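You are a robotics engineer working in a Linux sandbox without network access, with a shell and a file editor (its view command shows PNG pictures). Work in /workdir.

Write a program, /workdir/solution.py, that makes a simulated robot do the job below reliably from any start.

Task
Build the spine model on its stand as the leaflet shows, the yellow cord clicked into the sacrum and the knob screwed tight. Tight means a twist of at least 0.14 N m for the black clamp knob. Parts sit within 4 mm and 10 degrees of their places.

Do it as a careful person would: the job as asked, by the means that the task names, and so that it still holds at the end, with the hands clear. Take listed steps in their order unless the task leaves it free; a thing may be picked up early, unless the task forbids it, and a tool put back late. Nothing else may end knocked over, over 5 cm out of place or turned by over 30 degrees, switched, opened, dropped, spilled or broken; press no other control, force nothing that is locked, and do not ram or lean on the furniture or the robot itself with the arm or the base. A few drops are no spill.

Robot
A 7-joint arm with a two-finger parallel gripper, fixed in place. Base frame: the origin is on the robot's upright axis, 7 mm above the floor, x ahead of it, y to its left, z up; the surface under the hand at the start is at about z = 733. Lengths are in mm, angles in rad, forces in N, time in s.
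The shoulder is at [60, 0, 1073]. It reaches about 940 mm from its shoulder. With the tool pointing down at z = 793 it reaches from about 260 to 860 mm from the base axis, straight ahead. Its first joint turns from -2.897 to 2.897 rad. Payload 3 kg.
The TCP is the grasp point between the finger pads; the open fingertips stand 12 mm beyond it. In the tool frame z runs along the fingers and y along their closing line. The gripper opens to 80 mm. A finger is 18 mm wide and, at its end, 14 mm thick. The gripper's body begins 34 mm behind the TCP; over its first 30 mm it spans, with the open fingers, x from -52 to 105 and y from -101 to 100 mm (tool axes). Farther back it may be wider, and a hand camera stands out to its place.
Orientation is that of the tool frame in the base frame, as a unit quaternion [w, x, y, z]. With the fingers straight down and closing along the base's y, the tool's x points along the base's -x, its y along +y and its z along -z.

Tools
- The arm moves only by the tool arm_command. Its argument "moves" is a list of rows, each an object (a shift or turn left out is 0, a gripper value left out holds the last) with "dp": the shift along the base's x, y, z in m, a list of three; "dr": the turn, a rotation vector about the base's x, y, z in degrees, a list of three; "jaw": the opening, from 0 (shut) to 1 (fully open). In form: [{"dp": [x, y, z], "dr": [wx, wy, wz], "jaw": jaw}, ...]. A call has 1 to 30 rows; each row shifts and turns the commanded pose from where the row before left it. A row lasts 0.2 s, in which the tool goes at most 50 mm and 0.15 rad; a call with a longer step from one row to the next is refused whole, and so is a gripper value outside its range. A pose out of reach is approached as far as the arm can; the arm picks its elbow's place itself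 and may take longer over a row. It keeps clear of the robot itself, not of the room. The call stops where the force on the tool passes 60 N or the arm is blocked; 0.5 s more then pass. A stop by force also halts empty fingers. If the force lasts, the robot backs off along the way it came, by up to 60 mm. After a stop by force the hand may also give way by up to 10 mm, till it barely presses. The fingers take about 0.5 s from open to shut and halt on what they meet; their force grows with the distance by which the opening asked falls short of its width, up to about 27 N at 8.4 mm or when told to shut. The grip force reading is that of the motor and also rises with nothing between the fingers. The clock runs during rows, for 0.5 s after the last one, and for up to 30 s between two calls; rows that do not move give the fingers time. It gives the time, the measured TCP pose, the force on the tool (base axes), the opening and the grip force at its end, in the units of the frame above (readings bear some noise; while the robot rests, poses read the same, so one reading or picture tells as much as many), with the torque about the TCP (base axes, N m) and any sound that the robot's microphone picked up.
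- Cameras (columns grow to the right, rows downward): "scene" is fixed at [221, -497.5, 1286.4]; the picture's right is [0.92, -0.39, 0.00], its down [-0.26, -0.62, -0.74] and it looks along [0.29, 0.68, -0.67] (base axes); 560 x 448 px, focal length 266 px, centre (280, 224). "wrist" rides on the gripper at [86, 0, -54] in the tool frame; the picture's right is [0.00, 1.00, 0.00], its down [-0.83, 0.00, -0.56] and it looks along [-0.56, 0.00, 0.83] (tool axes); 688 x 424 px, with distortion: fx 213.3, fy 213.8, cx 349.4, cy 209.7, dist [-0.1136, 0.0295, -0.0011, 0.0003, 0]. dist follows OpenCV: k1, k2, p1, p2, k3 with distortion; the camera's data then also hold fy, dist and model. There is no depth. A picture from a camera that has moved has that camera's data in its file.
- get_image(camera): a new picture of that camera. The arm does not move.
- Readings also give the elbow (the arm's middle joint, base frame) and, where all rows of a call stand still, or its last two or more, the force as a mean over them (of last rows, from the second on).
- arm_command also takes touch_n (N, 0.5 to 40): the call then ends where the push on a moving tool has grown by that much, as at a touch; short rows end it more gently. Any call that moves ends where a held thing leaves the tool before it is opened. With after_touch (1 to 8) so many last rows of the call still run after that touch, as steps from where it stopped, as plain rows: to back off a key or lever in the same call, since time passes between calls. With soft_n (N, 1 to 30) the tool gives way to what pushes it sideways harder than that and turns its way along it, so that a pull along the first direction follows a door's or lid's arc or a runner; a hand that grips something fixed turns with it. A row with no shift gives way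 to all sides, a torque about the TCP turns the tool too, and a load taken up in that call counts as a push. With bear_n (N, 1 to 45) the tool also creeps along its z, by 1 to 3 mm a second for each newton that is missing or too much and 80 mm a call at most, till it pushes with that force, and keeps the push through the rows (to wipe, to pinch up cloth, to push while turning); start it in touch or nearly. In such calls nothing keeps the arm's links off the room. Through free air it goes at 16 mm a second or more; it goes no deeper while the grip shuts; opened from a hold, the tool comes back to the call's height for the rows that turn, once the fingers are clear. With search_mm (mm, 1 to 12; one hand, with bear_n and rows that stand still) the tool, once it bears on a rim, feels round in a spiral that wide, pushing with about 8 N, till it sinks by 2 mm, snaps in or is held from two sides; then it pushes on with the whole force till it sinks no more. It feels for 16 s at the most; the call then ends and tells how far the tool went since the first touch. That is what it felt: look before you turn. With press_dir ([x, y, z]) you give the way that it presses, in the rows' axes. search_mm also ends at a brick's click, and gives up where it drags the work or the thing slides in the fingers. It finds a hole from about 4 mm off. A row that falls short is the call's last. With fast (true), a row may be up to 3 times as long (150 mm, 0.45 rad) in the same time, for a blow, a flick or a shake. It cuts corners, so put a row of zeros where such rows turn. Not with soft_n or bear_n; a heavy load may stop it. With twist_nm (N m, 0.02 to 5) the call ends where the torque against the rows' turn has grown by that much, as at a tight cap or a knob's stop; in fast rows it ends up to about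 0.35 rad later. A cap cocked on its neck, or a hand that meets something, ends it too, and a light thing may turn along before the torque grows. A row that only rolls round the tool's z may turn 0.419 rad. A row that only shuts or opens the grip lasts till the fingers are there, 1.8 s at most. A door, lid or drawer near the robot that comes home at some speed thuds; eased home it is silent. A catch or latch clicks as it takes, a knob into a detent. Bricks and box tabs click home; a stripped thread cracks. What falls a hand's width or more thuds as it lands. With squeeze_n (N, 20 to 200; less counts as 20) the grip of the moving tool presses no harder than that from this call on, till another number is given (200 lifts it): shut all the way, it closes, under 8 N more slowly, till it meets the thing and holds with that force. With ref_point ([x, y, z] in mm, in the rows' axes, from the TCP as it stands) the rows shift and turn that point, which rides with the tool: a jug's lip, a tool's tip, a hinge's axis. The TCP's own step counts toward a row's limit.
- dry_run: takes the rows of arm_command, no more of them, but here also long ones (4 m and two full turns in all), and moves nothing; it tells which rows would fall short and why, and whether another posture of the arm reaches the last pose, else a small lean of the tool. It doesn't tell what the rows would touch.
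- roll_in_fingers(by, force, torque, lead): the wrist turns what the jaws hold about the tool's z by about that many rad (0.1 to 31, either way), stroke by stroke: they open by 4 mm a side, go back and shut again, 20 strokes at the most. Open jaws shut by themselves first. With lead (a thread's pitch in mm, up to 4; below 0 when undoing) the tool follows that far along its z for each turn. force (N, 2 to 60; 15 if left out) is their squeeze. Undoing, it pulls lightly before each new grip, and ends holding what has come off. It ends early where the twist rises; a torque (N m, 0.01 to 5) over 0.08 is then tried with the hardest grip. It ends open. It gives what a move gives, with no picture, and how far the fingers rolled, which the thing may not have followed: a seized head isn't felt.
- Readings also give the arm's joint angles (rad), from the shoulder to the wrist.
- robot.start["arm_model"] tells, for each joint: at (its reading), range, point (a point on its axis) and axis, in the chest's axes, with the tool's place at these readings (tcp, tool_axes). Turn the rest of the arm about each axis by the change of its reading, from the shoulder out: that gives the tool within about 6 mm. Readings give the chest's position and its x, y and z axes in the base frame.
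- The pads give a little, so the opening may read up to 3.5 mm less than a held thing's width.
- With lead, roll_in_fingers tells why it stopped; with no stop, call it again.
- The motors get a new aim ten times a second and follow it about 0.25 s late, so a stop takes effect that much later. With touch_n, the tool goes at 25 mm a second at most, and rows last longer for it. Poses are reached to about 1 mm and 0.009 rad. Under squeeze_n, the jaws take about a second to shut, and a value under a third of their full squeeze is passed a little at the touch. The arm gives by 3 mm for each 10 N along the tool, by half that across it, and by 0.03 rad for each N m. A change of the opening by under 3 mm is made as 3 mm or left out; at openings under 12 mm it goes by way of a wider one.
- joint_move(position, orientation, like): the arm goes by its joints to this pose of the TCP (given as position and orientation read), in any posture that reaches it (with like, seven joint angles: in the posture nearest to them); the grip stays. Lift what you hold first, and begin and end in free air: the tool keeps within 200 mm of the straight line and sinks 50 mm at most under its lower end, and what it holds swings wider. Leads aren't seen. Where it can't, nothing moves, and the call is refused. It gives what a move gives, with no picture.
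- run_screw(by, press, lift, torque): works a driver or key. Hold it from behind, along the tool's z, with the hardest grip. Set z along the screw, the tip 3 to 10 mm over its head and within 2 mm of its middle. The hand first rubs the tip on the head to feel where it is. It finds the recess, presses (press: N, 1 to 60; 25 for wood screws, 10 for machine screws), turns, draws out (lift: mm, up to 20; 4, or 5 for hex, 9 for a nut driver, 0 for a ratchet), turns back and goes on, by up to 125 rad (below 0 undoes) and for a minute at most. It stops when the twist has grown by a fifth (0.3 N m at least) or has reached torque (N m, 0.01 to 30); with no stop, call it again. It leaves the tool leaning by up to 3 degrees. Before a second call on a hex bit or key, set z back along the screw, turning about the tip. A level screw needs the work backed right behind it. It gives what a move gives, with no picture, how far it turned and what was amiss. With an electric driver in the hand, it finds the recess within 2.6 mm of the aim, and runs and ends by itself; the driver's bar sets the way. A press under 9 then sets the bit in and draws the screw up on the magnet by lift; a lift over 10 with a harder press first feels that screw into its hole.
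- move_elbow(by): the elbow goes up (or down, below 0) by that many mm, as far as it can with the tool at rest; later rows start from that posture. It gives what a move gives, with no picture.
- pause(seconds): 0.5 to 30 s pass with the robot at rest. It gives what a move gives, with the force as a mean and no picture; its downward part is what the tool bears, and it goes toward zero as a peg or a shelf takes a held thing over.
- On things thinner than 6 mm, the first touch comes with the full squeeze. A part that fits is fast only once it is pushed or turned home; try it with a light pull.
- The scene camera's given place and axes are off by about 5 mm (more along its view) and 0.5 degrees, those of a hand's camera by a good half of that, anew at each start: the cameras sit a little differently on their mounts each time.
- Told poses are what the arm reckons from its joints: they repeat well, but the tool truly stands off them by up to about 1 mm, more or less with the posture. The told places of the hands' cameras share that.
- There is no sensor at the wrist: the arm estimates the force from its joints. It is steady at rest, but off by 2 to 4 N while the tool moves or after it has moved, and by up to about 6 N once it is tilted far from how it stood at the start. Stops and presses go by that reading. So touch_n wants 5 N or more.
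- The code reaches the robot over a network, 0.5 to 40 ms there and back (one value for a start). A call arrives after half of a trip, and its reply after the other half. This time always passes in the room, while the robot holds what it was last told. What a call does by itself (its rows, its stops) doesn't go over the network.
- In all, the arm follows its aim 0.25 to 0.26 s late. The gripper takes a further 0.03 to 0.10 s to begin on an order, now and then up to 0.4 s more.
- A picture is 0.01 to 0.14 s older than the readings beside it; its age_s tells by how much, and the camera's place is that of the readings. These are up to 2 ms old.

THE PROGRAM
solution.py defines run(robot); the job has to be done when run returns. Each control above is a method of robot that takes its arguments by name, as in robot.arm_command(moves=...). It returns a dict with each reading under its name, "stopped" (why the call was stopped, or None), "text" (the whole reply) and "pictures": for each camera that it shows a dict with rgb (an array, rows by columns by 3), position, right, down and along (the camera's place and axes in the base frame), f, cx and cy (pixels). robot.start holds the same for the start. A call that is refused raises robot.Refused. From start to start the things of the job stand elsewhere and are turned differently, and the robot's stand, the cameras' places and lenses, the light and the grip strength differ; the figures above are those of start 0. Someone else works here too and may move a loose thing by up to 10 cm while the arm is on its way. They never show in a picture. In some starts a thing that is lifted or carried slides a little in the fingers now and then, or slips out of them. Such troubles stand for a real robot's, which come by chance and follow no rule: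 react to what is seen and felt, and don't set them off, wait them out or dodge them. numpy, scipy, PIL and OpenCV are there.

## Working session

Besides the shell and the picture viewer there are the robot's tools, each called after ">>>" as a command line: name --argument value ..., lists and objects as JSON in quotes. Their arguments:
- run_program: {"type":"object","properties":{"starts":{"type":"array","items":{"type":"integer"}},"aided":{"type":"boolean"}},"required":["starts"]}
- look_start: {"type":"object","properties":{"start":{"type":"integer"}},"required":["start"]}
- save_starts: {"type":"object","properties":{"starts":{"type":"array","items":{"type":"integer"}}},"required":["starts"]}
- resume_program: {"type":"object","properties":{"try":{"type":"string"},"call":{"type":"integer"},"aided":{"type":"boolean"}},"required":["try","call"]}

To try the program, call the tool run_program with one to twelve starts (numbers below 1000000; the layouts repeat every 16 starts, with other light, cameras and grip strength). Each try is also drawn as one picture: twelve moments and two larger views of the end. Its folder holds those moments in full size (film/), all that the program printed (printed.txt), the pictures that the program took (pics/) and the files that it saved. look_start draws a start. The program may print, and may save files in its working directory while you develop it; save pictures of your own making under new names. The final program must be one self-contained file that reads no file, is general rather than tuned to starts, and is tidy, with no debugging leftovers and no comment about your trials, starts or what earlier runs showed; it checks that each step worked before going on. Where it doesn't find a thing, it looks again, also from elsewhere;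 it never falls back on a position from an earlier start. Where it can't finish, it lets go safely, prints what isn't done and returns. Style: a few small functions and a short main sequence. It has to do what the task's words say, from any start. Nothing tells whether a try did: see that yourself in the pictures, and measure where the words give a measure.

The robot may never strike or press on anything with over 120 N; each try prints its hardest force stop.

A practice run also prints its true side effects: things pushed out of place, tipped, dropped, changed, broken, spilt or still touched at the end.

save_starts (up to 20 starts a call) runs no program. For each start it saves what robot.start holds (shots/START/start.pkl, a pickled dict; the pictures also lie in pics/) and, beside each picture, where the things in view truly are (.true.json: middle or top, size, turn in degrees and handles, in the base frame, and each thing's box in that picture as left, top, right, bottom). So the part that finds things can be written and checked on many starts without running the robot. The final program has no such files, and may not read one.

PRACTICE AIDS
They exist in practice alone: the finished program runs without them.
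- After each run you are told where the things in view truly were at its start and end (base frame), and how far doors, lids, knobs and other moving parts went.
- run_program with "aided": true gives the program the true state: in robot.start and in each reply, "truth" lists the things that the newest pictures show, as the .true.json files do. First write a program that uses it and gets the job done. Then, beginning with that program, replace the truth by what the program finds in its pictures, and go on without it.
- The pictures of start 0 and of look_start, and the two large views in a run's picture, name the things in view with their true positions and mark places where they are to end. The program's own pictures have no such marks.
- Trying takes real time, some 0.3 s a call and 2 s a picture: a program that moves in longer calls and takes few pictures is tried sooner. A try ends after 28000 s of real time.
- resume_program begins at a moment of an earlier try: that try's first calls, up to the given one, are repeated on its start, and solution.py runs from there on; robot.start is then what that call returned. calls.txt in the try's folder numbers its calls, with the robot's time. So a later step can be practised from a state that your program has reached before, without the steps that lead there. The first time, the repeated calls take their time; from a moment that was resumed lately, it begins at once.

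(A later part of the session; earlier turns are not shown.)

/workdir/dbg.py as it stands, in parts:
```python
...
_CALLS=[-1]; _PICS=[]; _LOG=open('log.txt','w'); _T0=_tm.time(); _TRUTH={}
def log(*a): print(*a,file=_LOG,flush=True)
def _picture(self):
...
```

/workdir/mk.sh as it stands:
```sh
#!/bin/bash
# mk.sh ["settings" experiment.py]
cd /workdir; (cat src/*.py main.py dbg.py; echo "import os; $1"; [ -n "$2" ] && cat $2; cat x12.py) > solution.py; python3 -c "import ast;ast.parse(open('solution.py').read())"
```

```bash
cd /workdir && cat src/a_head.py src/b_kin.py src/c_vis.py src/d_arm.py
```

```text
"""Build the spine model: sacrum, cord, six discs and six vertebrae in turn, then the knob.

Lengths are in mm and angles in degrees (joint angles in rad). Poses are 4 x 4 matrices.
A part's frame sits in the middle of its top face, on its rod hole, with y toward the cord.
Sizes are those of the nominal kit; the kit's scale and the table's height are measured.
"""
from collections import Counter
from copy import copy
from dataclasses import dataclass, field, replace
from itertools import cycle, product

import cv2
import numpy as np
from scipy import ndimage
from scipy.optimize import least_squares
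from scipy.spatial.transform import Rotation

# The leaflet's steps 2 to 16.
ORDER = ["sacrum", "cord", "grey disc", "L5", "red disc", "L4", "grey disc", "L3",
         "grey disc", "L2", "grey disc", "L1", "grey disc", "T12", "knob"]
HEIGHT = {"sacrum": 50.0, "cord": 242.0, "disc": 10.0, "vertebra": 26.0, "knob": 18.0, "stand": 16.0}
COLOUR = {"grey disc": "grey", "red disc": "red", "cord": "yellow", "knob": "dark"}  # all else is bone
OVAL = {"grey disc": (22.7, 15.9), "red disc": (22.7, 15.9), "sacrum": (28.0, 18.5),
        "L5": (27.1, 18.0), "L4": (25.8, 17.4), "L3": (24.5, 17.0), "L2": (23.2, 16.6),
        "L1": (21.9, 16.3), "T12": (20.6, 16.0), "knob": (13.7, 13.7), "cord": (5.0, 5.0)}
# The vertebrae's tips as log colours against the bone: red, orange, green, blue, purple, black.
VERTEBRAE = {"L5": (0.9, 0.25), "L4": (0.45, -0.35), "L3": (-0.7, -0.3), "L2": (-0.7, 0.6),
             "L1": (0.2, 0.7), "T12": (-0.15, 0.2)}
ROD_HEIGHT, ROD_RADIUS = 294.0, 3.0
CORD_LENGTH, CORD_RADIUS, CORD_OFFSET, SOCKET_DEPTH = 230.0, 5.0, 28.0, 28.0
UP = np.array([0.0, 0.0, 1.0])


class Trouble(Exception):
    """A step did not work out."""


# ---------------------------------------------------------------- geometry

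def turn(axis, degrees):
    return Rotation.from_euler(axis, degrees, degrees=True).as_matrix()


def pose_of(position, rotation):
    pose = np.eye(4)
    pose[:3, :3], pose[:3, 3] = rotation, position
    return pose


def upright(position, yaw):
    return pose_of(position, turn("z", yaw))


def hand_pose(position, yaw, lean=0.0):
    """Fingers down, the camera looking toward yaw; a positive lean raises the camera."""
    return pose_of(position, turn("z", yaw) @ turn("y", 180 + lean))


def shifted(pose, shift):
    return pose_of(pose[:3, 3] + shift, pose[:3, :3])


def place(pose, points):
    return np.asarray(points, float) @ pose[:3, :3].T + pose[:3, 3]


def bearing(vector):
    return np.degrees(np.arctan2(vector[1], vector[0]))


def wrap(angle, period=360.0):
    return (angle + period / 2) % period - period / 2


def unit(vectors):
    return vectors / np.maximum(np.linalg.norm(vectors, axis=-1, keepdims=True), 1e-9)


def apart(a, b):
    """Horizontal distance."""
    return float(np.hypot(a[0] - b[0], a[1] - b[1]))


def circle(count):
    angles = np.arange(count) * 2 * np.pi / count
    return np.stack([np.cos(angles), np.sin(angles), 0 * angles], -1)


def difference(start, goal):
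    """Shift and rotation vector from one pose to another, also for stacks of poses."""
    rotation = goal[..., :3, :3] @ np.swapaxes(start[..., :3, :3], -1, -2)
    return goal[..., :3, 3] - start[..., :3, 3], Rotation.from_matrix(rotation).as_rotvec()


def poses_between(start, goal, count):
    shift, twist = difference(start, goal)
    return np.array([pose_of(start[:3, 3] + shift * t,
                             Rotation.from_rotvec(twist * t).as_matrix() @ start[:3, :3])
                     for t in np.linspace(0, 1, count)])


# ---------------------------------------------------------------- the arm's shape

# Per joint: link length, offset and twist, then the sign and zero of its reading.
CHAIN = [(0, 0, 0, 1, 0), (0, 0, -90, 1, 0), (0, 316, 90, 1, 0), (82.5, 0, 90, -1, 0),
         (-82.5, 384, -90, 1, 0), (0, 0, 90, -1, np.pi), (88, 207, 90, 1, np.pi)]
LINKS = [pose_of(turn("x", twist) @ [length, 0, offset], turn("x", twist))
         for length, offset, twist, _, _ in CHAIN]
# Balls (x, y, z, radius) that cover the elbow, the forearm, the wrist and the hand.
BALLS = {
    3: [(0, 0, -55, 75), (0, 0, 55, 75), (-82, 70, 0, 72)],
    4: [(0, 0, -280, 70), (0, 0, -220, 68), (0, 50, -180, 58), (0, 80, -130, 48),
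        (0, 88, -90, 48), (0, 92, -50, 48), (0, 80, 0, 62), (0, 30, 0, 62)],
    5: [(0, 0, 8, 60), (45, 0, 0, 56), (88, 35, 0, 54), (88, -15, 0, 54)],
    6: [(0, 0, -175, 50), (0, 0, -135, 50), (0, -62, -122, 30),
        (40, 0, -100, 14), (62, 0, -100, 14), (84, 0, -95, 16)]
       + [(x, y, z, radius) for y in (-8, 8) for x, z, radius in ((88, -78, 24), (84, -62, 16))]
       + [(-38, y, z, 14) for y in (-8, 8) for z in (-59, -80, -100)]
       + [(x, y, -44, 10) for x in (-9, 9) for y in range(-91, 92, 14)]
       + [(0, y, z, 19) for y in range(-84, 85, 21) for z in (-62, -82)],
}


def finger_balls(opening):
    return [(0, side * (opening / 2 + out), z, radius) for side in (-1, 1)
            for out, z, radius in ((7, 3, 9), (12, -10, 11), (18, -24, 12))]


class Chain:
    """Kinematics of the arm, for many sets of joint angles at once."""

    def __init__(self, start):
        model = start["arm_model"]
        chest = pose_of(start["chest position"], np.array(start["chest axes"]).T)
        self.shoulder = place(chest, model["point"][0])
        self.low, self.high = (np.array(model["range"]) + [0.06, -0.06]).T
        self.low[3] = 0.56  # the elbow stays a little short of stretched

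    def frames(self, joints):
        frame, frames = upright(self.shoulder, 0), []
        for link, (*_, sign, zero), reading in zip(LINKS, CHAIN, joints.T):
            angle = sign * reading + zero
            spin = np.tile(np.eye(4), (len(joints), 1, 1))
            spin[:, 0, 0] = spin[:, 1, 1] = np.cos(angle)
            spin[:, 1, 0], spin[:, 0, 1] = np.sin(angle), -np.sin(angle)
            frame = frame @ link @ spin
            frames.append(frame)
        return np.stack(frames, 1)

    def solve(self, joints, goals, rounds=8, swivel=1.0):
        """The joint angles nearest to the given ones at the goals, and which got there."""
        freedom, signs = np.array([1, 1, swivel, 1, 1, 1, 1])[:, None], np.array(CHAIN)[:, 3:4]
        for _ in range(rounds):
            frames = self.frames(joints)
            shift, twist = difference(frames[:, 6], goals)
            error = np.hstack([shift / 1000, twist])
            reached = np.abs(error).max(1) < 5e-4
            if reached.all():
                break
            axes, levers = frames[:, :, :3, 2] * signs, frames[:, 6:, :3, 3] - frames[:, :, :3, 3]
            effect = np.concatenate([np.cross(axes, levers / 1000), axes], -1)
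            normal = np.swapaxes(effect, 1, 2) @ (freedom * effect) + 1e-6 * np.eye(6)
            step = ((freedom * effect) @ np.linalg.solve(normal, error[..., None]))[..., 0]
            step /= np.maximum(1, np.abs(step).max(1, keepdims=True) / 0.35)
            joints = np.clip(joints + step, self.low, self.high)
        return joints, reached

    def postures(self, goal, swivels):
        """Joint angles that reach a pose, with the elbow swung aside by these amounts."""
        azimuth = np.radians(bearing(goal[:3, 3] - self.shoulder))
        roll = azimuth - np.radians(bearing(goal[:3, 1]) - 90)
        middle = (self.low[6] + self.high[6]) / 2
        roll = middle + wrap(roll - middle, 2 * np.pi)
        seeds = np.array([[azimuth - 0.7 * s, 0.5, s, 1.7, 0, 0.9, roll] for s in swivels])
        joints, reached = self.solve(seeds, goal, rounds=25, swivel=0.0)
        return joints[reached]

    def follow(self, joints, paths):
        """Joint angles along paths of poses, and which paths can be followed."""
        steps, possible = [], True
        for goals in np.swapaxes(paths, 0, 1):
            joints, reached = self.solve(joints, goals)
            possible = possible & reached
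            steps.append(joints)
        return np.stack(steps, 1), possible

    def clearance(self, joints, posts, carried):
        """Per set of joint angles, the least gap to upright posts (x, y, radius, top)."""
        frames = self.frames(joints)
        centres, radii = [], []
        for link, balls in BALLS.items():
            balls = np.array(balls + carried if link == 6 else balls, float)
            centres.append(np.einsum("nij,kj->nki", frames[:, link, :3, :3], balls[:, :3])
                           + frames[:, link, None, :3, 3])
            radii.append(balls[:, 3] + (8 if link < 6 else 0))
        x, y, z = np.concatenate(centres, 1).astype(np.float32).transpose(2, 0, 1)[..., None]
        posts = np.asarray(posts, np.float32)
        aside = np.maximum(np.sqrt((x - posts[:, 0]) ** 2 + (y - posts[:, 1]) ** 2) - posts[:, 2], 0)
        gaps = np.sqrt((aside ** 2 + np.maximum(z - posts[:, 3], 0) ** 2).min(-1))
        return (gaps - np.concatenate(radii)).min(1)


# ---------------------------------------------------------------- pictures

class Picture:
    """A hand camera picture in log colours: red over green, blue over green, brightness."""

    def __init__(self, data, tool, opening, mount):
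        self.data, self.tool, self.mount = data, tool, mount
        axes = np.array([data["right"], data["down"], data["along"]], float).T
        self.told = pose_of(data["position"], axes)
        rgb = cv2.GaussianBlur(np.asarray(data["rgb"], np.float32), (0, 0), 0.6)
        self.grey = rgb.mean(-1)
        red, green, blue = np.log(rgb + 4).transpose(2, 0, 1)
        self.colour = np.dstack([red - green, blue - green, (red + green + blue) / 3])
        self.rgb = rgb
        self.free = np.ones_like(self.grey)  # 0 where the view is blocked
        self.hide_hand(opening)

    @property
    def camera(self):
        """The camera's pose, corrected by the error of its mount as far as it is known."""
        return self.told @ self.mount

    def hide(self, corners):
        cv2.fillConvexPoly(self.free, cv2.convexHull(self.project(corners).astype(np.int32)), 0)

    def hide_hand(self, opening):
        self.free[int(self.project(place(self.tool, [20, 0, -31]))[1]):] = 0
        for side in (-1, 1):
            self.hide(place(self.tool, [(x, side * (opening / 2 + out), z) for x in (-13, 13)
                                        for out, z in ((-2, 15), (19, 15), (36, -15), (36, -34), (-2, -34))]))

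    def without(self, posts, level):
        """A copy that leaves out upright posts (x, y, radius, top) as far as they stand over a level."""
        other = copy(self)
        other.free = self.free.copy()
        for x, y, radius, top in posts:
            if top > level + 8:
                other.hide(np.vstack([circle(8) * (radius + 2) + [x, y, z] for z in np.linspace(level, top, 6)]))
        return other

    def project(self, points):
        camera, data = self.camera, self.data
        local = (np.asarray(points, float) - camera[:3, 3]) @ camera[:3, :3]
        x, y = np.moveaxis(np.clip(local[..., :2] / np.maximum(local[..., 2:], 1), -4, 4), -1, 0)
        k1, k2, p1, p2, k3 = data.get("dist", np.zeros(5))
        r2 = x * x + y * y
        gain = 1 + r2 * (k1 + r2 * (k2 + r2 * k3))
        u = x * gain + 2 * p1 * x * y + p2 * (r2 + 2 * x * x)
        v = y * gain + 2 * p2 * x * y + p1 * (r2 + 2 * y * y)
        return np.stack([data["f"] * u + data["cx"], data.get("fy", data["f"]) * v + data["cy"]], -1)

    def sample(self, image, points):
        """An image's values at rows of points in the room, and which of those are in view."""
        pixels = self.project(points).astype(np.float32)
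        values = cv2.remap(image, pixels, None, cv2.INTER_CUBIC, borderMode=cv2.BORDER_REPLICATE)
        return values, cv2.remap(self.free, pixels, None, cv2.INTER_NEAREST) > 0


class Grid:
    """A level square of points, to look at pictures from straight above."""

    def __init__(self, centre, half, step):
        self.step = step
        ticks = np.arange(-round(half / step), round(half / step) + 1) * step
        x, y = np.meshgrid(ticks, ticks)
        self.points = np.dstack([x, y, 0 * x]) + centre
        self.radius = np.hypot(x, y)

    def merge(self, pictures, images, favour=8):
        """The mean of one image per picture, in favour of the steepest views."""
        total, weights = 0.0, 1e-9
        for picture, image in zip(pictures, images):
            values, seen = picture.sample(image.astype(np.float32), self.points)
            weight = seen * np.abs(unit(picture.camera[:3, 3] - self.points)[..., 2]) ** favour
            total, weights = total + values * weight, weights + weight
        return total / weights

    def ring_mean(self, values, inner, outer):
        """At each point, the mean of the values between two distances from it."""
        distance = Grid(np.zeros(3), outer, self.step).radius
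        ring = (distance >= inner) & (distance < outer)
        return cv2.filter2D(values, -1, ring / ring.sum())


def colour_mask(picture, table, name, shade=0.12):
    """Where a picture has the named colour; colours are judged against the table's."""
    red, blue, light = (picture.colour - table).transpose(2, 0, 1)
    tinted = np.hypot(cv2.blur(red, (3, 3)), cv2.blur(blue, (3, 3))) > 0.085
    if name == "table":
        return ~tinted
    bare = (~tinted * picture.free).astype(np.float32)
    light = light - (cv2.blur(light * bare, (121, 121)) + 1e-3 * np.median(light)) / (
        cv2.blur(bare, (121, 121)) + 1e-3)
    masks = {"bone": (red > 0.12) & (red < 0.5) & (red - blue > 0.07) & (blue > -0.3) & (light > -shade),
             "grey": (blue > 0.065) & (blue - red > 0.02) & (light > -shade),
             "red": (red > 0.55) & (blue > -0.3),
             "yellow": (blue < -0.4) & (red > 0.12) & (red < 0.6),
             "dark": (light < -0.15) & (red + blue - light > 0.35) & (red < 0.4)}
    return masks[name]


def filled(mask, area):
    """The mask without its holes of less than that many cells."""
    labels, _ = ndimage.label(~mask)
    return mask | (np.bincount(labels.ravel()) < area)[labels]


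def largest(mask):
    labels, count = ndimage.label(mask)
    if not count:
        raise Trouble("the pictures do not show what was looked for")
    return labels == 1 + np.argmax(np.bincount(labels.ravel())[1:])


def blobs(grid, mask):
    """Middle, inner radius and area of each patch that is thicker than a bone's spurs."""
    depth = ndimage.distance_transform_edt(filled(mask, 170 / grid.step ** 2)) * grid.step
    cores, count = ndimage.label(depth >= 9)
    distance, nearest = ndimage.distance_transform_edt(cores == 0, return_indices=True)
    labels = cores[tuple(nearest)] * (distance * grid.step < 9)
    for label in range(1, count + 1):
        inside = labels == label
        radius = depth[inside].max()
        core = inside & (depth > radius - 2.5)
        yield grid.points[core].mean(0), radius, inside.sum() * grid.step ** 2


def find_hole(picture, guess, reach, radius=3.7):
    """The middle of the dark hole in a level face near the guess, or None."""
    grid = Grid(guess, reach + radius + 6, 0.25)
    grey, seen = picture.sample(picture.grey, grid.points)
    inner = grid.ring_mean(grey, 0, radius - 0.7)
    outer, square = (grid.ring_mean(image, radius + 1, radius + 4) for image in (grey, grey ** 2))
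    score = (outer - inner - np.sqrt(np.maximum(square - outer ** 2, 0))) / (outer + 1)
    best = np.unravel_index(np.argmax(score * seen * (grid.radius <= reach)), score.shape)
    if score[best] < 0.08 or not seen[best] or grid.radius[best] > reach:
        return None
    darkness = np.clip(((outer[best] - grey) / (outer[best] - inner[best]) - 0.3) / 0.3, 0, 1)
    centre = grid.points[best]
    for _ in range(3):
        weight = darkness * (np.linalg.norm(grid.points - centre, axis=-1) < radius + 1.3)
        centre = np.tensordot(weight, grid.points, 2) / weight.sum()
    return centre


def edge_profiles(picture, points, normals, offsets):
    """How sharply the colour changes at these offsets across an outline; 0 where hidden."""
    lines = points[:, None] + normals[:, None] * np.asarray(offsets)[:, None]
    per_mm = np.linalg.norm(picture.project(points + normals) - picture.project(points), axis=-1)
    half = (normals * 0.7 / np.maximum(per_mm, 0.1)[:, None])[:, None]
    (inner, seen), (outer, also) = (picture.sample(picture.rgb, lines + s * half) for s in (-1, 1))
    return np.linalg.norm(inner - outer, axis=-1) * (seen & also).all(1, keepdims=True)


def outline_score(pictures, model, values):
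    """How much of an edge there is, on average, along a model's outline."""
    return np.mean([np.sqrt(edge_profiles(picture, *model(values, picture), [0.0])).mean()
                    for picture in pictures])


def fit_outline(pictures, model, values, free, reaches=(3.0, 1.5, 1.0)):
    """Adjust the free values till the model's outline lies on the edges in the pictures.

    Returns the values and the share of the visible outline that found its edge."""
    values = np.array(values, float)

    def changed(numbers):
        trial = values.copy()
        trial[free] = numbers
        return trial

    def misses(numbers):
        return np.concatenate([
            ((picture.project(model(changed(numbers), picture)[0]) - pixels) * across).sum(1)[found]
            for picture, (pixels, across, found, _) in zip(pictures, edges)])

    for reach in reaches:
        edges = [nearest_edges(picture, *model(values, picture), reach) for picture in pictures]
        if sum(found.sum() for _, _, found, _ in edges) < 12:
            return values, 0.0
        result = least_squares(misses, values[free], loss="cauchy", f_scale=0.4, x_scale="jac",
                               max_nfev=12)
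        values = changed(result.x)
    return values, (np.abs(result.fun) < 0.8).sum() / sum(seen.sum() for *_, seen in edges)


def nearest_edges(picture, points, normals, reach):
    """The strongest edge across each point of an outline, as pixels and pixel normals."""
    pixel_size = np.linalg.norm(points - picture.camera[:3, 3], axis=1).min() / picture.data["f"]
    offsets = np.linspace(-1, 1, 41) * max(reach, 1.5 * pixel_size)
    profiles = ndimage.gaussian_filter1d(edge_profiles(picture, points, normals, offsets), 1.5)
    best, seen = profiles.argmax(1), profiles.max(1) > 0
    found = (profiles.max(1) > 4) & (best > 0) & (best < len(offsets) - 1)
    along = np.gradient(picture.project(points), axis=0)
    return (picture.project(points + normals * offsets[best, None]),
            unit(along[:, ::-1] * [1, -1]), found, seen)


def flat_model(points, normals, height=0.0):
    """A level outline, its near side that much lower; values: x, y, z, yaw and scale."""
    def model(values, picture):
        pose = upright(values[:3], values[3])
        rim, outward = place(pose, points * values[4]), normals @ pose[:3, :3].T
        near = ((picture.camera[:3, 3] - rim) * outward).sum(1) > 0
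        return rim - np.outer(near, UP) * height * values[4], outward
    return model


def oval_model(name, height=0.0):
    """A part's top face or, given its height, its silhouette, which is all that the black knob shows."""
    wide, deep = OVAL[name]
    return flat_model(circle(72) * [wide, deep, 0], unit(circle(72) * [deep, wide, 0]),
                      HEIGHT[name] if name == "knob" else height)


def plate_model():
    """The stand's rounded plate, about the foot of its rod."""
    rim = circle(120) * 110
    core = np.clip(rim, [-50, -45, 0], [50, 45, 0])
    return flat_model(core + 25 * unit(rim - core) + [0, 10, 0], unit(rim - core), 13.0)


def pole_model(radius, depths):
    """A pole's end and its flanks at these depths; values: its tip, and its two slopes."""
    def model(values, picture):
        axis = values[:3] - np.outer(depths, [values[3], values[4], 1.0])
        facing = turn("z", bearing(values[:3] - picture.camera[:3, 3]) - 90)
        side, end = np.tile(facing[:, 0], (len(depths), 1)), circle(24)[2:11] @ facing.T
        return (np.vstack([axis[::-1] + radius * side, values[:3] + 2.5 * end, axis - radius * side]),
                np.vstack([side, end, -side]))
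    return model


def best_fit(pictures, model, trials):
    return max(map(np.array, trials), key=lambda values: outline_score(pictures, model, values))


def fit_pole(pictures, guess, radius, depths, free):
    """The tip and slopes of the pole that ends near the guess, and the share of edges found."""
    model, end = pole_model(radius, depths), pole_model(radius, [])
    values = best_fit(pictures, model, ([*at, 0, 0] for at in Grid(guess, 8, 0.8).points.reshape(-1, 3)))
    values, _ = fit_outline(pictures, model, values, free, (1.5, 1.0))
    levels = np.arange(-7, 12.1, 0.25)
    scores = np.array([outline_score(pictures, end, values + [0, 0, z, 0, 0]) for z in levels])
    values[2] += levels[np.argmax(scores[:-20] - np.maximum(scores[10:-10], scores[20:]))]
    return fit_outline(pictures, model, values, free, (0.8,))


# ---------------------------------------------------------------- the robot

class Arm:
    """The robot's controls, with its newest readings."""

    def __init__(self, robot):
        self.robot, self.chain = robot, Chain(robot.start)
        self.mount, self.sounds = np.eye(4), ""
        self.load = []  # balls that cover the held part
        self.note(robot.start)

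    def note(self, reply):
        w, x, y, z = reply["orientation"]
        self.pose = pose_of(reply["position"], Rotation.from_quat([x, y, z, w]).as_matrix())
        self.joints, self.opening = np.array(reply["joint angles"]), reply["gripper_width"]
        self.sounds += str(reply.get("heard", ""))
        self.reply = reply
        return reply

    def send(self, rows, **options):
        return self.note(self.robot.arm_command(moves=rows, **options))

    def line(self, goal, step=40.0, radians=0.14, **options):
        """Move straight to a pose, so far each row; tells whether nothing stopped the move."""
        shift, twist = difference(self.pose, goal)
        count = 1 + int(max(np.linalg.norm(shift) / step, np.linalg.norm(twist) / radians))
        row = {"dp": (shift / count / 1000).tolist(), "dr": np.degrees(twist / count).tolist()}
        return not any(self.send([row] * min(30, count - done), **options)["stopped"]
                       for done in range(0, count, 30))

    def shift(self, by, step=40.0, **options):
        return self.line(shifted(self.pose, by), step, **options)

    def settle(self, goal, point=(0, 0, 0), within=0.35, rounds=5):
        """Bring a point that rides with the tool exactly over its place at the goal."""
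        self.line(goal, 20)
        for done in range(rounds):
            miss = (place(goal, point) - place(self.pose, point)) * [1, 1, done < 2]
            askew = np.degrees(np.linalg.norm(difference(self.pose, goal)[1])) > 0.6
            if np.linalg.norm(miss * [1, 1, 0.5]) < within and not askew:
                break
            self.line(goal if askew else shifted(self.pose, miss))

    def swing(self, goal, joints, halvings=3):
        """Move by the joints, in shorter legs where the robot finds no way at once."""
        x, y, z, w = Rotation.from_matrix(goal[:3, :3]).as_quat().tolist()
        try:
            return not self.note(self.robot.joint_move(
                position=goal[:3, 3].tolist(), orientation=[w, x, y, z], like=joints.tolist()))["stopped"]
        except self.robot.Refused as refusal:
            log('REFUSED', refusal, goal[:3, 3], joints)
            if not halvings:
                return self.line(goal, touch_n=12)
        half = (self.joints + joints) / 2
        via = self.chain.frames(half[None])[0, 6]
        via[2, 3] = max(via[2, 3], min(self.pose[2, 3], goal[2, 3]))
        return self.swing(via, half, halvings - 1) and self.swing(goal, joints, halvings - 1)

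    def roll(self, degrees, step=23.0, **options):
        """Turn the hand clockwise about its own axis; tells whether nothing stopped it."""
        count = 1 + int(abs(degrees) / step)
        return not self.send([{"dr": (self.pose[:3, 2] * degrees / count).tolist()}] * count, **options)["stopped"]

    def jaws(self, opening):
        self.send([{"jaw": float(np.clip(opening / 80, 0, 1))}])

    def picture(self):
        data = self.robot.get_image(camera="wrist")["pictures"]["wrist"]
        return Picture(data, self.pose, self.opening, self.mount)
```

```bash
cd /workdir && sed -i 's/^def log(\*a): print(\*a,file=_LOG,flush=True)/import builtins as _bi\ndef log(*a): _bi.print(*a,file=_LOG,flush=True)/' dbg.py && head -7 dbg.py && ./mk.sh "SEED=0; TILT=50; DROP=('sacrum','cord','disc','vertebra','knob'); STEPS=(0,1,2,3,14)" x14.py && cat src/e_bench.py src/f_plan.py
```

```text
import pickle as _pk, time as _tm
np.set_printoptions(precision=2,suppress=True,linewidth=220)
_CALLS=[-1]; _PICS=[]; _LOG=open('log.txt','w'); _T0=_tm.time(); _TRUTH={}
import builtins as _bi
def log(*a): _bi.print(*a,file=_LOG,flush=True)
# ---------------------------------------------------------------- what is on the table

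@dataclass(eq=False)
class Part:
    name: str
    at: np.ndarray
    yaw: float = 0.0
    tilt: float = 0.0  # about its x: -90 where it has fallen on its side, -180 upside down

    @property
    def kind(self):
        return kind_of(self.name)

    @property
    def pose(self):
        return pose_of(self.at, turn("z", self.yaw) @ turn("x", self.tilt))


def kind_of(name):
    return "vertebra" if name in VERTEBRAE else name.split()[-1]


# Upright posts (x, y, radius, top) that cover a part, in its own frame.
POSTS = {"disc": [(-8, 0, 17, 0), (8, 0, 17, 0)], "knob": [(0, 0, 15, 0)],
         "vertebra": [(-9, 0, 19, 0), (9, 0, 19, 0), (-32, 31, 10, -3), (32, 31, 10, -3),
                      (-16, 36, 5, 5), (16, 36, 5, 5), (0, 28, 22, -3), (0, 53, 9, -3)],
         "sacrum": [(0, 10, 33, 0), (-35, 9, 18, 0), (35, 9, 18, 0)],
         "cord": [(0, 0, 7, 0), (0, 0, 12, -190), (0, 0, 48, -228)],
         "stand": [(x, y, 26, 0) for x in range(-50, 51, 25) for y in range(-35, 56, 30)]}
AXIS_HEIGHT = {"sacrum": 28, "cord": CORD_RADIUS, "knob": 14}  # of the parts that can lie on their sides
# Balls (x, y, z, radius) that cover a part, in its own frame.
BODY = {"disc": [(x, 0, -5, 17) for x in (-8, 8)], "knob": [(0, 0, -9, 16)],
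        "vertebra": [(x, y, -12, 22) for x, y in ((-9, 0), (9, 0), (-24, 30), (24, 30), (0, 42))],
        "sacrum": [(x, 10, -25, 33) for x in (-24, 0, 24)],
        "cord": [(0, 0, -z, 8) for z in range(0, 231, 10)]}


@dataclass(eq=False)
class Bench:
    """All that is known about the table."""
    colour: np.ndarray
    z: float
    scale: float = 1.0
    outline: np.ndarray = None                  # of the table's open top
    fixed: list = field(default_factory=list)   # posts for the leaflet, the walls and the cord's holder
    loose: list = field(default_factory=list)   # parts that lie about
    built: list = field(default_factory=list)   # names of the parts on the stand
    stand: Part = None                          # its frame is at the rod's foot
    tip: np.ndarray = None                      # of the rod
    rod_offset: np.ndarray = None               # of the tip from where the plate's outline puts it
    socket_offset: np.ndarray = None            # of the cord's socket, in the stand's frame

    @property
    def socket(self):
        return place(self.stand.pose, self.socket_offset)

    def height(self, name):
        return HEIGHT[kind_of(name)] * self.scale

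    def length(self, name):
        return CORD_LENGTH * self.scale if name == "cord" else self.height(name)

    def stack_top(self):
        return self.stand.at[2] + sum(self.height(name) for name in self.built if name != "cord")

    def seat(self, name):
        """The next part as it is to sit on the stand."""
        if name == "cord":
            return Part(name, self.socket + UP * (CORD_LENGTH - SOCKET_DEPTH) * self.scale)
        return Part(name, np.append(self.tip[:2], self.stack_top() + self.height(name)), self.stand.yaw)

    def inside(self, point):
        """How far a point is within the table's open top."""
        return cv2.pointPolygonTest(self.outline, (float(point[0]), float(point[1])), True)

    def missing(self):
        """The kinds of which fewer parts are known than are still needed."""
        return Counter(map(kind_of, ORDER[len(self.built):])) - Counter(part.kind for part in self.loose)

    def middle(self, part):
        return place(part.pose, UP * -self.length(part.name) / 2)

    def ground(self, point):
        """The point under the given one on the table, or on the stand's plate."""
        x, y, _ = place(np.linalg.inv(self.stand.pose), point) / self.scale
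        return np.append(point[:2], self.stand.at[2] if abs(x) < 75 and abs(y - 10) < 70 else self.z)

    def posts_of(self, part, shape=None):
        shape = np.array(BODY[part.kind] if part.tilt else shape or POSTS[part.kind]) * self.scale
        if part.tilt:
            return np.insert(place(part.pose, shape[:, :3]) + UP * shape[:, 3:], 2, shape[:, 3], axis=1)
        return np.insert(place(part.pose, shape[:, [0, 1, 3]]), 2, shape[:, 2], axis=1)

    def model_posts(self):
        stack = (self.stack_top() - self.stand.at[2]) / self.scale
        model = [(0, 0, ROD_RADIUS, ROD_HEIGHT - HEIGHT["stand"])]
        if self.built:
            model += [(x, y, r, HEIGHT["sacrum"]) for x, y, r, _ in POSTS["sacrum"]]
        if "cord" in self.built:
            model.append((0, CORD_OFFSET, CORD_RADIUS, 252))
        if "L5" in self.built:
            model += [(x, y, r, stack + top) for x, y, r, top in POSTS["vertebra"]]
        return self.posts_of(self.stand, model)

    def posts(self, without=None):
        return np.vstack([*self.fixed, self.model_posts(),
                          *(self.posts_of(part) for part in [self.stand, *self.loose] if part is not without)])


def shows(bench, pictures, part):
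    """Whether the pictures have a part's colour where it is believed to be, if in the hand's shadow."""
    points = np.outer(range(10, 180, 5), -UP) if part.name == "cord" else circle(24) * 10 - UP * 0.8 * bench.length(part.name)
    shade = 0.2 if part.name == "sacrum" else 0.6
    samples = [picture.sample(colour_mask(picture, bench.colour, COLOUR.get(part.name, "bone"), shade) * 1.0,
                              [place(part.pose, points)]) for picture in pictures]
    log('shows', part.name, np.concatenate([values[seen] for values, seen in samples] + [[0.45]]).mean())
    return sum((values - 0.45)[seen].sum() for values, seen in samples) >= 0


def top_mask(bench, pictures, grid, name):
    return grid.merge(pictures, [colour_mask(p, bench.colour, name) for p in pictures]) > 0.5


def map_table(bench, pictures, grid):
    """Find the table's outline, and fence off the leaflet and what lies beyond the far edges."""
    bare = ndimage.binary_opening(top_mask(bench, pictures, grid, "table"), iterations=2)
    top = largest(ndimage.binary_fill_holes(ndimage.binary_closing(bare, iterations=4)))
    gap = 45 / grid.step
    top |= ndimage.distance_transform_edt(ndimage.distance_transform_edt(~top) < gap) > gap
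    contours, _ = cv2.findContours(top.astype(np.uint8), cv2.RETR_EXTERNAL, cv2.CHAIN_APPROX_NONE)
    columns, rows = max(contours, key=len)[:, 0].T
    bench.outline = grid.points[rows, columns, :2].astype(np.float32)
    corners = cv2.boxPoints(cv2.minAreaRect(bench.outline))
    middle, far = corners.mean(0), 2e4
    bench.fixed = leaflet_posts(bench, corners)
    for edge in (corners + np.roll(corners, 1, axis=0)) / 2:
        outward = unit(edge - middle)
        if outward @ edge > 0:
            bench.fixed.append((*(edge + outward * (far + 15)), far, bench.z + far))


def leaflet_posts(bench, corners):
    """The leaflet cuts a notch into the table's outline and leans back from its front edge."""
    notch = np.array([point for point in bench.outline
                      if cv2.pointPolygonTest(corners, point.tolist(), True) > 50])
    if len(notch) < 60:
        raise Trouble("the leaflet is not to be seen")
    best = []
    for yaw in bearing(notch.mean(0)) + np.arange(-50, 51):
        local = notch @ turn("z", yaw)[:2, :2]
        near = np.abs(local[:, 0, None] - local[::5, 0]) < 4
        edge = local[near[:, near.sum(0).argmax()]]
        if len(edge) > len(best):
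            best, axes = edge, turn("z", yaw)[:2, :2]
    front, ends = np.median(best[:, 0]), (best[:, 1].min() + 15, best[:, 1].max() - 15)
    return [(*axes @ (front + 22 + back, side), 25, bench.z + min(1.85 * (back + 15), 270))
            for back in range(0, 141, 20) for side in np.linspace(*ends, 13)]


def spot_parts(bench, pictures, centre, half):
    """Rough places of the discs and bones in a square of the table."""
    found = []
    for colour, level in (("bone", 24), ("grey", 9), ("red", 9)):
        grid = Grid([centre[0], centre[1], bench.z + level], half, 2.0)
        for at, radius, area in blobs(grid, top_mask(bench, pictures, grid, colour)):
            radius, area, name = radius / bench.scale, area / bench.scale ** 2, None
            if colour == "bone" and 12.5 < radius < 36:
                name = "sacrum" if area > 3100 else "vertebra"
            elif colour != "bone" and 12 < radius < 23 and area < 2200:
                name = colour + " disc"
            if name and bench.inside(at) > 8:
                found.append(Part(name, bench.ground(at) + UP * bench.height(name)))
    return [part for part in found if apart(part.at, bench.tip) > 30]


def views_of(pictures, point, margin=25, steepness=0.45):
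    """The pictures that show a point and what is round it, the steepest view first."""
    def steep(picture):
        return unit(picture.camera[:3, 3] - point)[2]
    return sorted((p for p in pictures if steep(p) > steepness
                   and p.sample(p.grey, [point + circle(8) * margin])[1].all()), key=steep, reverse=True)


def locate(bench, picture, part, reach=8.0):
    """The exact pose of a part that lies flat near where it is believed to be, or None."""
    scale = bench.scale
    if part.kind == "knob":
        values, share = fit_outline([picture], oval_model("knob"), [*part.at, 0, scale], [0, 1], (6, 3, 1.5))
        log('knob', share)
        return Part(part.name, values[:3], part.yaw) if share > 0.6 else None
    if part.kind == "sacrum":
        return locate_sacrum(bench, picture, part, reach)
    hole = find_hole(picture, part.at, reach, 3.7 * scale)
    if hole is None:
        return None
    fits = []
    for name in VERTEBRAE if part.kind == "vertebra" else [part.name]:
        start = best_fit([picture], oval_model(name), ([*hole, yaw, scale] for yaw in range(0, 180, 6)))
        fits.append((outline_score([picture], oval_model(name), start), name, start))
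    _, name, start = max(fits)
    values, share = fit_outline([picture], oval_model(name), start, [0, 1, 3, 4], (2.0, 1.0))
    if share < 0.45 or abs(values[4] / scale - 1) > 0.12 or apart(values, hole) > 3:
        return None
    found = Part(name, (values[:3] + hole) / 2, values[3])
    return tell_vertebra(bench, picture, found, values[4]) if part.kind == "vertebra" else found


def patch_mean(bench, picture, image, pose, xs, ys, z=0):
    return picture.sample(image, place(pose, np.array([list(product(xs, ys, [z]))]) * bench.scale))[0][0].mean(0)


def tell_vertebra(bench, picture, part, size):
    """Turn a vertebra's frame toward its arch, and name it by its width and its tip's colour."""
    def mean_over(image, yaw, *patch):
        return patch_mean(bench, picture, image, upright(part.at, yaw), *patch)

    bone = colour_mask(picture, bench.colour, "bone").astype(np.float32)
    yaw = max((part.yaw, part.yaw + 180), key=lambda y: mean_over(bone, y, (-13, 13), range(22, 37), -6))
    tip = (mean_over(picture.colour, yaw, (-1, 0, 1), range(42, 50), -8)
           - mean_over(picture.colour, yaw, (-13, 13), range(-5, 6)))[:2]
    wide = OVAL[part.name][0] * size / bench.scale
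    name = min(VERTEBRAE, key=lambda n: np.hypot(*(tip - VERTEBRAE[n])) + abs(wide - OVAL[n][0]) / 6)
    return Part(name, part.at, yaw)


def locate_sacrum(bench, picture, part, reach):
    """The sacrum by its two holes, of which the cord's socket is the wider."""
    scale = bench.scale
    first = find_hole(picture, part.at, reach + 8, 4.2 * scale)
    if first is None:
        return None
    round_it = (first + circle(72) * CORD_OFFSET * scale)[:, None]
    inner, outer = (picture.sample(picture.grey, round_it + circle(12) * r * scale)[0] for r in (3, 9))
    second = find_hole(picture, round_it[np.argmax(outer.min(1) - inner.max(1)), 0], 3, 4.6 * scale)
    if second is None:
        return None
    socket, hole = sorted((first, second), key=lambda at: np.divide(*(
        picture.sample(picture.grey, [at + circle(24) * r * scale])[0].mean() for r in (4.6, 9))))
    socket, hole = find_hole(picture, socket, 2, 5.6 * scale), find_hole(picture, hole, 2, 3.7 * scale)
    if socket is None or hole is None or abs(apart(socket, hole) / scale - CORD_OFFSET) > 3.5:
        return None
    return Part(part.name, hole, bearing(socket - hole) - 90)


def locate_lying(bench, picture, name, middle):
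    """The sacrum, the cord or the knob on its side, by its silhouette from above, or None."""
    length = bench.length(name)
    grid = Grid(bench.ground(middle) + UP * AXIS_HEIGHT[name] * bench.scale, 1.3 * length, 1.0)
    mask = top_mask(bench, [picture], grid, COLOUR.get(name, "bone")) & ~top_mask(bench, [picture], grid, "table")
    if not mask.any():
        return None
    points = grid.points[largest(mask)]
    yaw = np.argmin(np.ptp(points @ circle(720).T, axis=0)) / 2 + (0 if name == "cord" else 90)
    x, y, _ = (points @ turn("z", yaw)).T
    if y.mean() < (y.min() + y.max()) / 2:  # the sacrum's top is its wide end
        x, y, yaw = -x, -y, yaw + 180
    log('lying', name, np.ptp(y) / length, np.ptp(x))
    if not -8 < np.ptp(y) - length < 18:
        return None
    foot = x[y < y.min() + (length if name == "cord" else 15)]
    return Part(name, turn("z", yaw) @ [foot.mean(), (y.min() + y.max() + length) / 2, points[0, 2]], yaw, -90)


def upside_down(bench, picture, part):
    """Whether a vertebra shows no lettering, or the knob shows its bore."""
    def mean_over(xs, ys):
        return patch_mean(bench, picture, picture.grey, part.pose, xs, ys)

    if part.kind == "vertebra":
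        log('letters', mean_over(range(-6, 7), range(-13, -7)) / mean_over((-12, 12), range(-8, 0)))
        return mean_over(range(-6, 7), range(-13, -7)) > 0.92 * mean_over((-12, 12), range(-8, 0))
    log('bore', mean_over((-1, 1), (-1, 1)) / mean_over((-6, 6), (-6, 6)))
    return part.kind == "knob" and abs(np.log(mean_over((-1, 1), (-1, 1)) / mean_over((-6, 6), (-6, 6)))) > 0.25


def examine(bench, picture, part):
    """The exact pose of a part, however it lies, in a picture from straight above it; or None."""
    found = None if part.name == "cord" else locate(bench, picture, part, 12)
    if not found and part.name in AXIS_HEIGHT:
        return locate_lying(bench, picture, part.name, part.at)
    if found and upside_down(bench, picture, found):
        return Part(found.name, found.at - UP * bench.height(found.name), found.yaw + 180, -180)
    return found


def locate_in(bench, pictures, part, reach=8.0):
    for picture in views_of(pictures, part.at)[:3]:
        found = locate(bench, picture, part, reach)
        if found:
            return found
    return None


def find_stand(bench, pictures, centre, half, free):
    """Fit the plate, the largest island on the table; its label tells which way it faces."""
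    grid = Grid([centre[0], centre[1], bench.z + 12], half, 3.0)
    islands = [(radius, at) for at, radius, _ in blobs(grid, ~top_mask(bench, pictures, grid, "table"))
               if 52 < radius < 95 and bench.inside(at) > 50]
    if not islands:
        raise Trouble("the stand is not to be seen")
    middle = np.append(max(islands, key=lambda island: island[0])[1][:2], bench.z + bench.height("stand"))
    views, model = views_of(pictures, middle, 20), plate_model()
    label = np.array([[(x, y, 0) for x in range(54, 66, 2) for y in range(-25, 46, 3)]])

    def values_at(yaw, scale):
        return np.array([*place(upright(middle, yaw), [0, -10 * scale, 0]), yaw, scale])

    def lettering(values):
        points = place(upright(values[:3], values[3]), label * values[4])
        return sum((np.abs(np.diff(grey)) * seen[:, 1:]).mean()
                   for grey, seen in (view.sample(view.grey, points) for view in views[:3]))

    if not views:
        raise Trouble("the stand is not to be seen")
    scales = (0.92, 0.96, 1.0, 1.04, 1.08) if 4 in free else (bench.scale,)
    values = best_fit(views[:1], model, (values_at(yaw, s) for yaw in range(0, 180, 5) for s in scales))
    values = max((values_at(values[3] + quarter, values[4]) for quarter in (0, 90, 180, 270)), key=lettering)
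    values, share = fit_outline(views, model, values, free, (12, 6, 3, 2))
    if share < 0.4:
        raise Trouble("the stand's plate could not be measured")
    return values


def best_on_table(bench, grid, scores, least, name):
    """The named part at the best score on the table, or None."""
    for index in np.argsort(scores, axis=None)[::-1][:(scores > least).sum()]:
        at = grid.points.reshape(-1, 3)[index]
        if bench.inside(at) > 15:
            return Part(name, np.append(at[:2], bench.z + bench.height(name)))
    return None


def find_knob(bench, pictures, centre, half):
    grid = Grid([centre[0], centre[1], bench.z + 12], half, 2.0)
    dark, bare = (grid.merge(pictures, [colour_mask(p, bench.colour, name) for p in pictures])
                  for name in ("dark", "table"))
    scores = grid.ring_mean(dark, 0, 12) * grid.ring_mean(bare * (1 - dark), 20, 28)
    return best_on_table(bench, grid, scores, 0.55, "knob")


def find_cord(bench, pictures, centre, half):
    """The cord lies where all views see a yellow line, or stands where they see yellow at all heights."""
    masks, votes = [colour_mask(p, bench.colour, "yellow") for p in pictures], 0
    grid = Grid([centre[0], centre[1], bench.z + CORD_RADIUS], half, 3.0)
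    line = grid.merge(pictures, map(ndimage.binary_dilation, masks), 1) > 0.75
    points = grid.points[largest(line)] if line.any() else grid.points[0, :1]
    axis = np.linalg.svd(points - points.mean(0))[2][0]
    log('line', np.ptp(points @ axis))
    if np.ptp(points @ axis) > 0.7 * bench.length("cord"):
        return Part("cord", points.mean(0) + axis * bench.length("cord") / 2, bearing(axis) - 90, -90)
    for level in (60, 100, 140, 180):
        grid = Grid([centre[0], centre[1], bench.z + level], half, 3.0)
        votes = votes + ndimage.maximum_filter(grid.merge(pictures, masks), 3)
    return best_on_table(bench, grid, ndimage.gaussian_filter(votes, 1.0), 1.8, "cord")


# ---------------------------------------------------------------- getting about

SAFE_GAP, ROOMY_GAP = 2.0, 15.0
# Where the hand may leave the table's airspace: so far toward the robot, so far to the left.
EXITS = [[(0, 0), (60, 0), (130, 0), (220, 0)],
         [(back, side) for back in (-70, 0, 90, 200) for side in (-170, -80, 80, 170)] + [(-80, 0)]]


@dataclass
class Way:
    """Poses from low over the table up to travelling height, and the joint angles up there."""
    poses: list
    joints: np.ndarray
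    cost: float


def gap_cost(gap):
    return np.inf if gap < SAFE_GAP else max(ROOMY_GAP - gap, 0) ** 2 / 30


def rise_needed(bench, pose, carried):
    """How far under travelling height the hand is; up there all that it carries clears the rod."""
    hang = max(radius - pose[2, :3] @ (x, y, z) for x, y, z, radius in carried)
    return max(bench.tip[2] + 45 + hang - pose[2, 3], 0)


def way_up(chain, bench, joints, poses, posts, opening, load=()):
    """The clearest way through these poses and on upward, from one of these postures, or None.

    The load counts only past the given poses, where it has come free."""
    posts = posts[np.hypot(*(posts[:, :2] - poses[0][:2, 3]).T) - posts[:, 2] < 650]
    fingers, given, last = finger_balls(opening), len(poses), poses[-1]
    if len(joints):
        joints = joints[chain.clearance(joints, posts, fingers) >= SAFE_GAP]
    if not len(joints):
        return None
    carried = fingers + list(load)
    rise = rise_needed(bench, last, carried)
    radial = turn("z", bearing(last[:3, 3] - chain.shoulder))
    best = Way([], joints[0], np.inf)
    for exits in EXITS:
        shifts = [radial @ [-back, side, rise] for back, side in exits]
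        paths = np.array([poses + [shifted(last, shift * (k / 16) ** 2) for k in range(2, 17)] for shift in shifts])
        steps, possible = chain.follow(np.repeat(joints, len(exits), 0), np.tile(paths, (len(joints), 1, 1, 1)))
        for index in np.flatnonzero(possible):
            cost = np.abs(steps[index, :, 2]).max() ** 2 + np.hypot(*exits[index % len(exits)]) / 300
            if cost >= best.cost:
                continue
            low = chain.clearance(steps[index, :given], posts, fingers).min()
            high = chain.clearance(steps[index, given:], posts, carried)
            cost += gap_cost(low) / 2 + gap_cost(high.min()) / 2 + gap_cost(high[3:].min())
            if cost < best.cost:
                best = Way([*poses, paths[index % len(exits), -1]], steps[index, -1], cost)
        if best.cost < 3:
            break
    return best if best.poses else None


def way_to(chain, bench, poses, posts, opening, load=()):
    joints = chain.postures(poses[-1], (0, 0.35, -0.35, 0.8, -0.8, 1.3, -1.3))
    if len(joints):
        steps, possible = chain.follow(joints, np.tile(poses[::-1], (len(joints), 1, 1, 1)))
        joints = steps[possible, -1]
    return way_up(chain, bench, joints, poses, posts, opening, load)


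def rise(arm, bench):
    """Go up to travelling height; a hand that is hemmed in first feels its way straight up."""
    while rise_needed(bench, arm.pose, finger_balls(arm.opening) + arm.load) > 3:
        way = way_up(arm.chain, bench, arm.joints[None], [arm.pose], bench.posts(), arm.opening, arm.load)
        level = arm.pose[2, 3]
        free = arm.line(way.poses[-1]) if way else arm.shift(UP * 25, 5, touch_n=20)
        if not free or arm.pose[2, 3] < level + 1:
            raise Trouble("the way up is not free")


def line_is_clear(arm, bench, poses):
    """Whether the hand can go straight to the first pose, and then on through the others."""
    path = np.array([[*poses_between(arm.pose, poses[0], 30), *poses]])
    (steps,), (possible,) = arm.chain.follow(arm.joints[None], path)
    posts, fingers = bench.posts(), finger_balls(arm.opening)
    gaps = arm.chain.clearance(steps[:30], posts, fingers + arm.load)
    return (possible and np.abs(steps[29:, 2]).max() < 0.6
            and gaps.min() >= max(min(ROOMY_GAP, gaps[0], gaps[-1]), SAFE_GAP)
            and arm.chain.clearance(steps[30:], posts, fingers).min() >= SAFE_GAP)


def travel(arm, bench, way):
    """Go to the highest of a way's given poses: straight if that is clear, else over the top."""
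    if not line_is_clear(arm, bench, way.poses[-2::-1]):
        rise(arm, bench)
        if not arm.swing(way.poses[-1], way.joints):
            raise Trouble("the arm was stopped on its way across")
    if not arm.line(way.poses[-2]):
        raise Trouble("the arm was stopped on its way")


def go_to(arm, bench, poses):
    """Go to the first of these poses that is well clear of everything; returns it, or None."""
    posts = bench.posts()
    for pose in poses:
        way = way_to(arm.chain, bench, [pose], posts, arm.opening, arm.load)
        if way and way.cost < 2:
            travel(arm, bench, way)
            return pose
    return None


def look_from(arm, bench, poses):
    return None if go_to(arm, bench, poses) is None else arm.picture()


def camera_at(position, yaw, lean):
    pose = hand_pose(position, yaw, lean)
    return shifted(pose, pose[:3, :3] @ [-86, 0, 54])


def over(arm, point, distances):
    """Poses that put the camera straight over a point, those with the least turning first."""
    azimuth = bearing(point - arm.chain.shoulder)
    now = bearing(arm.pose[:3, 1]) - 90 - bearing(arm.pose[:3, 3] - arm.chain.shoulder)
    yaws = sorted(range(-90, 181, 45), key=lambda yaw: abs(wrap(yaw - now)) + abs(yaw) / 2)
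    for distance, lean, yaw in product(distances, (20, 35), yaws):
        yield camera_at(point + UP * distance, azimuth + yaw, lean)


def look_round(arm, bench, tip, count):
    """Pictures of a pole's tip from so many sides, a quarter turn apart."""
    azimuth, pictures = bearing(tip - arm.chain.shoulder), []
    for side in (-90, 0, 90, 180)[::1 if arm.joints[6] > -0.8 else -1]:
        yaws = azimuth + side + np.array([0, 20, -20])
        pictures += filter(None, [look_from(arm, bench, (
            camera_at(tip + turn("z", yaw) @ [-45, 0, height], yaw, lean)
            for height, lean, yaw in product((75, 110, 150), (0, -12, 20), yaws)))])
        if len(pictures) == count:
            break
    if len(pictures) < 2:
        raise Trouble("there is no room to look from two sides")
    return pictures
```

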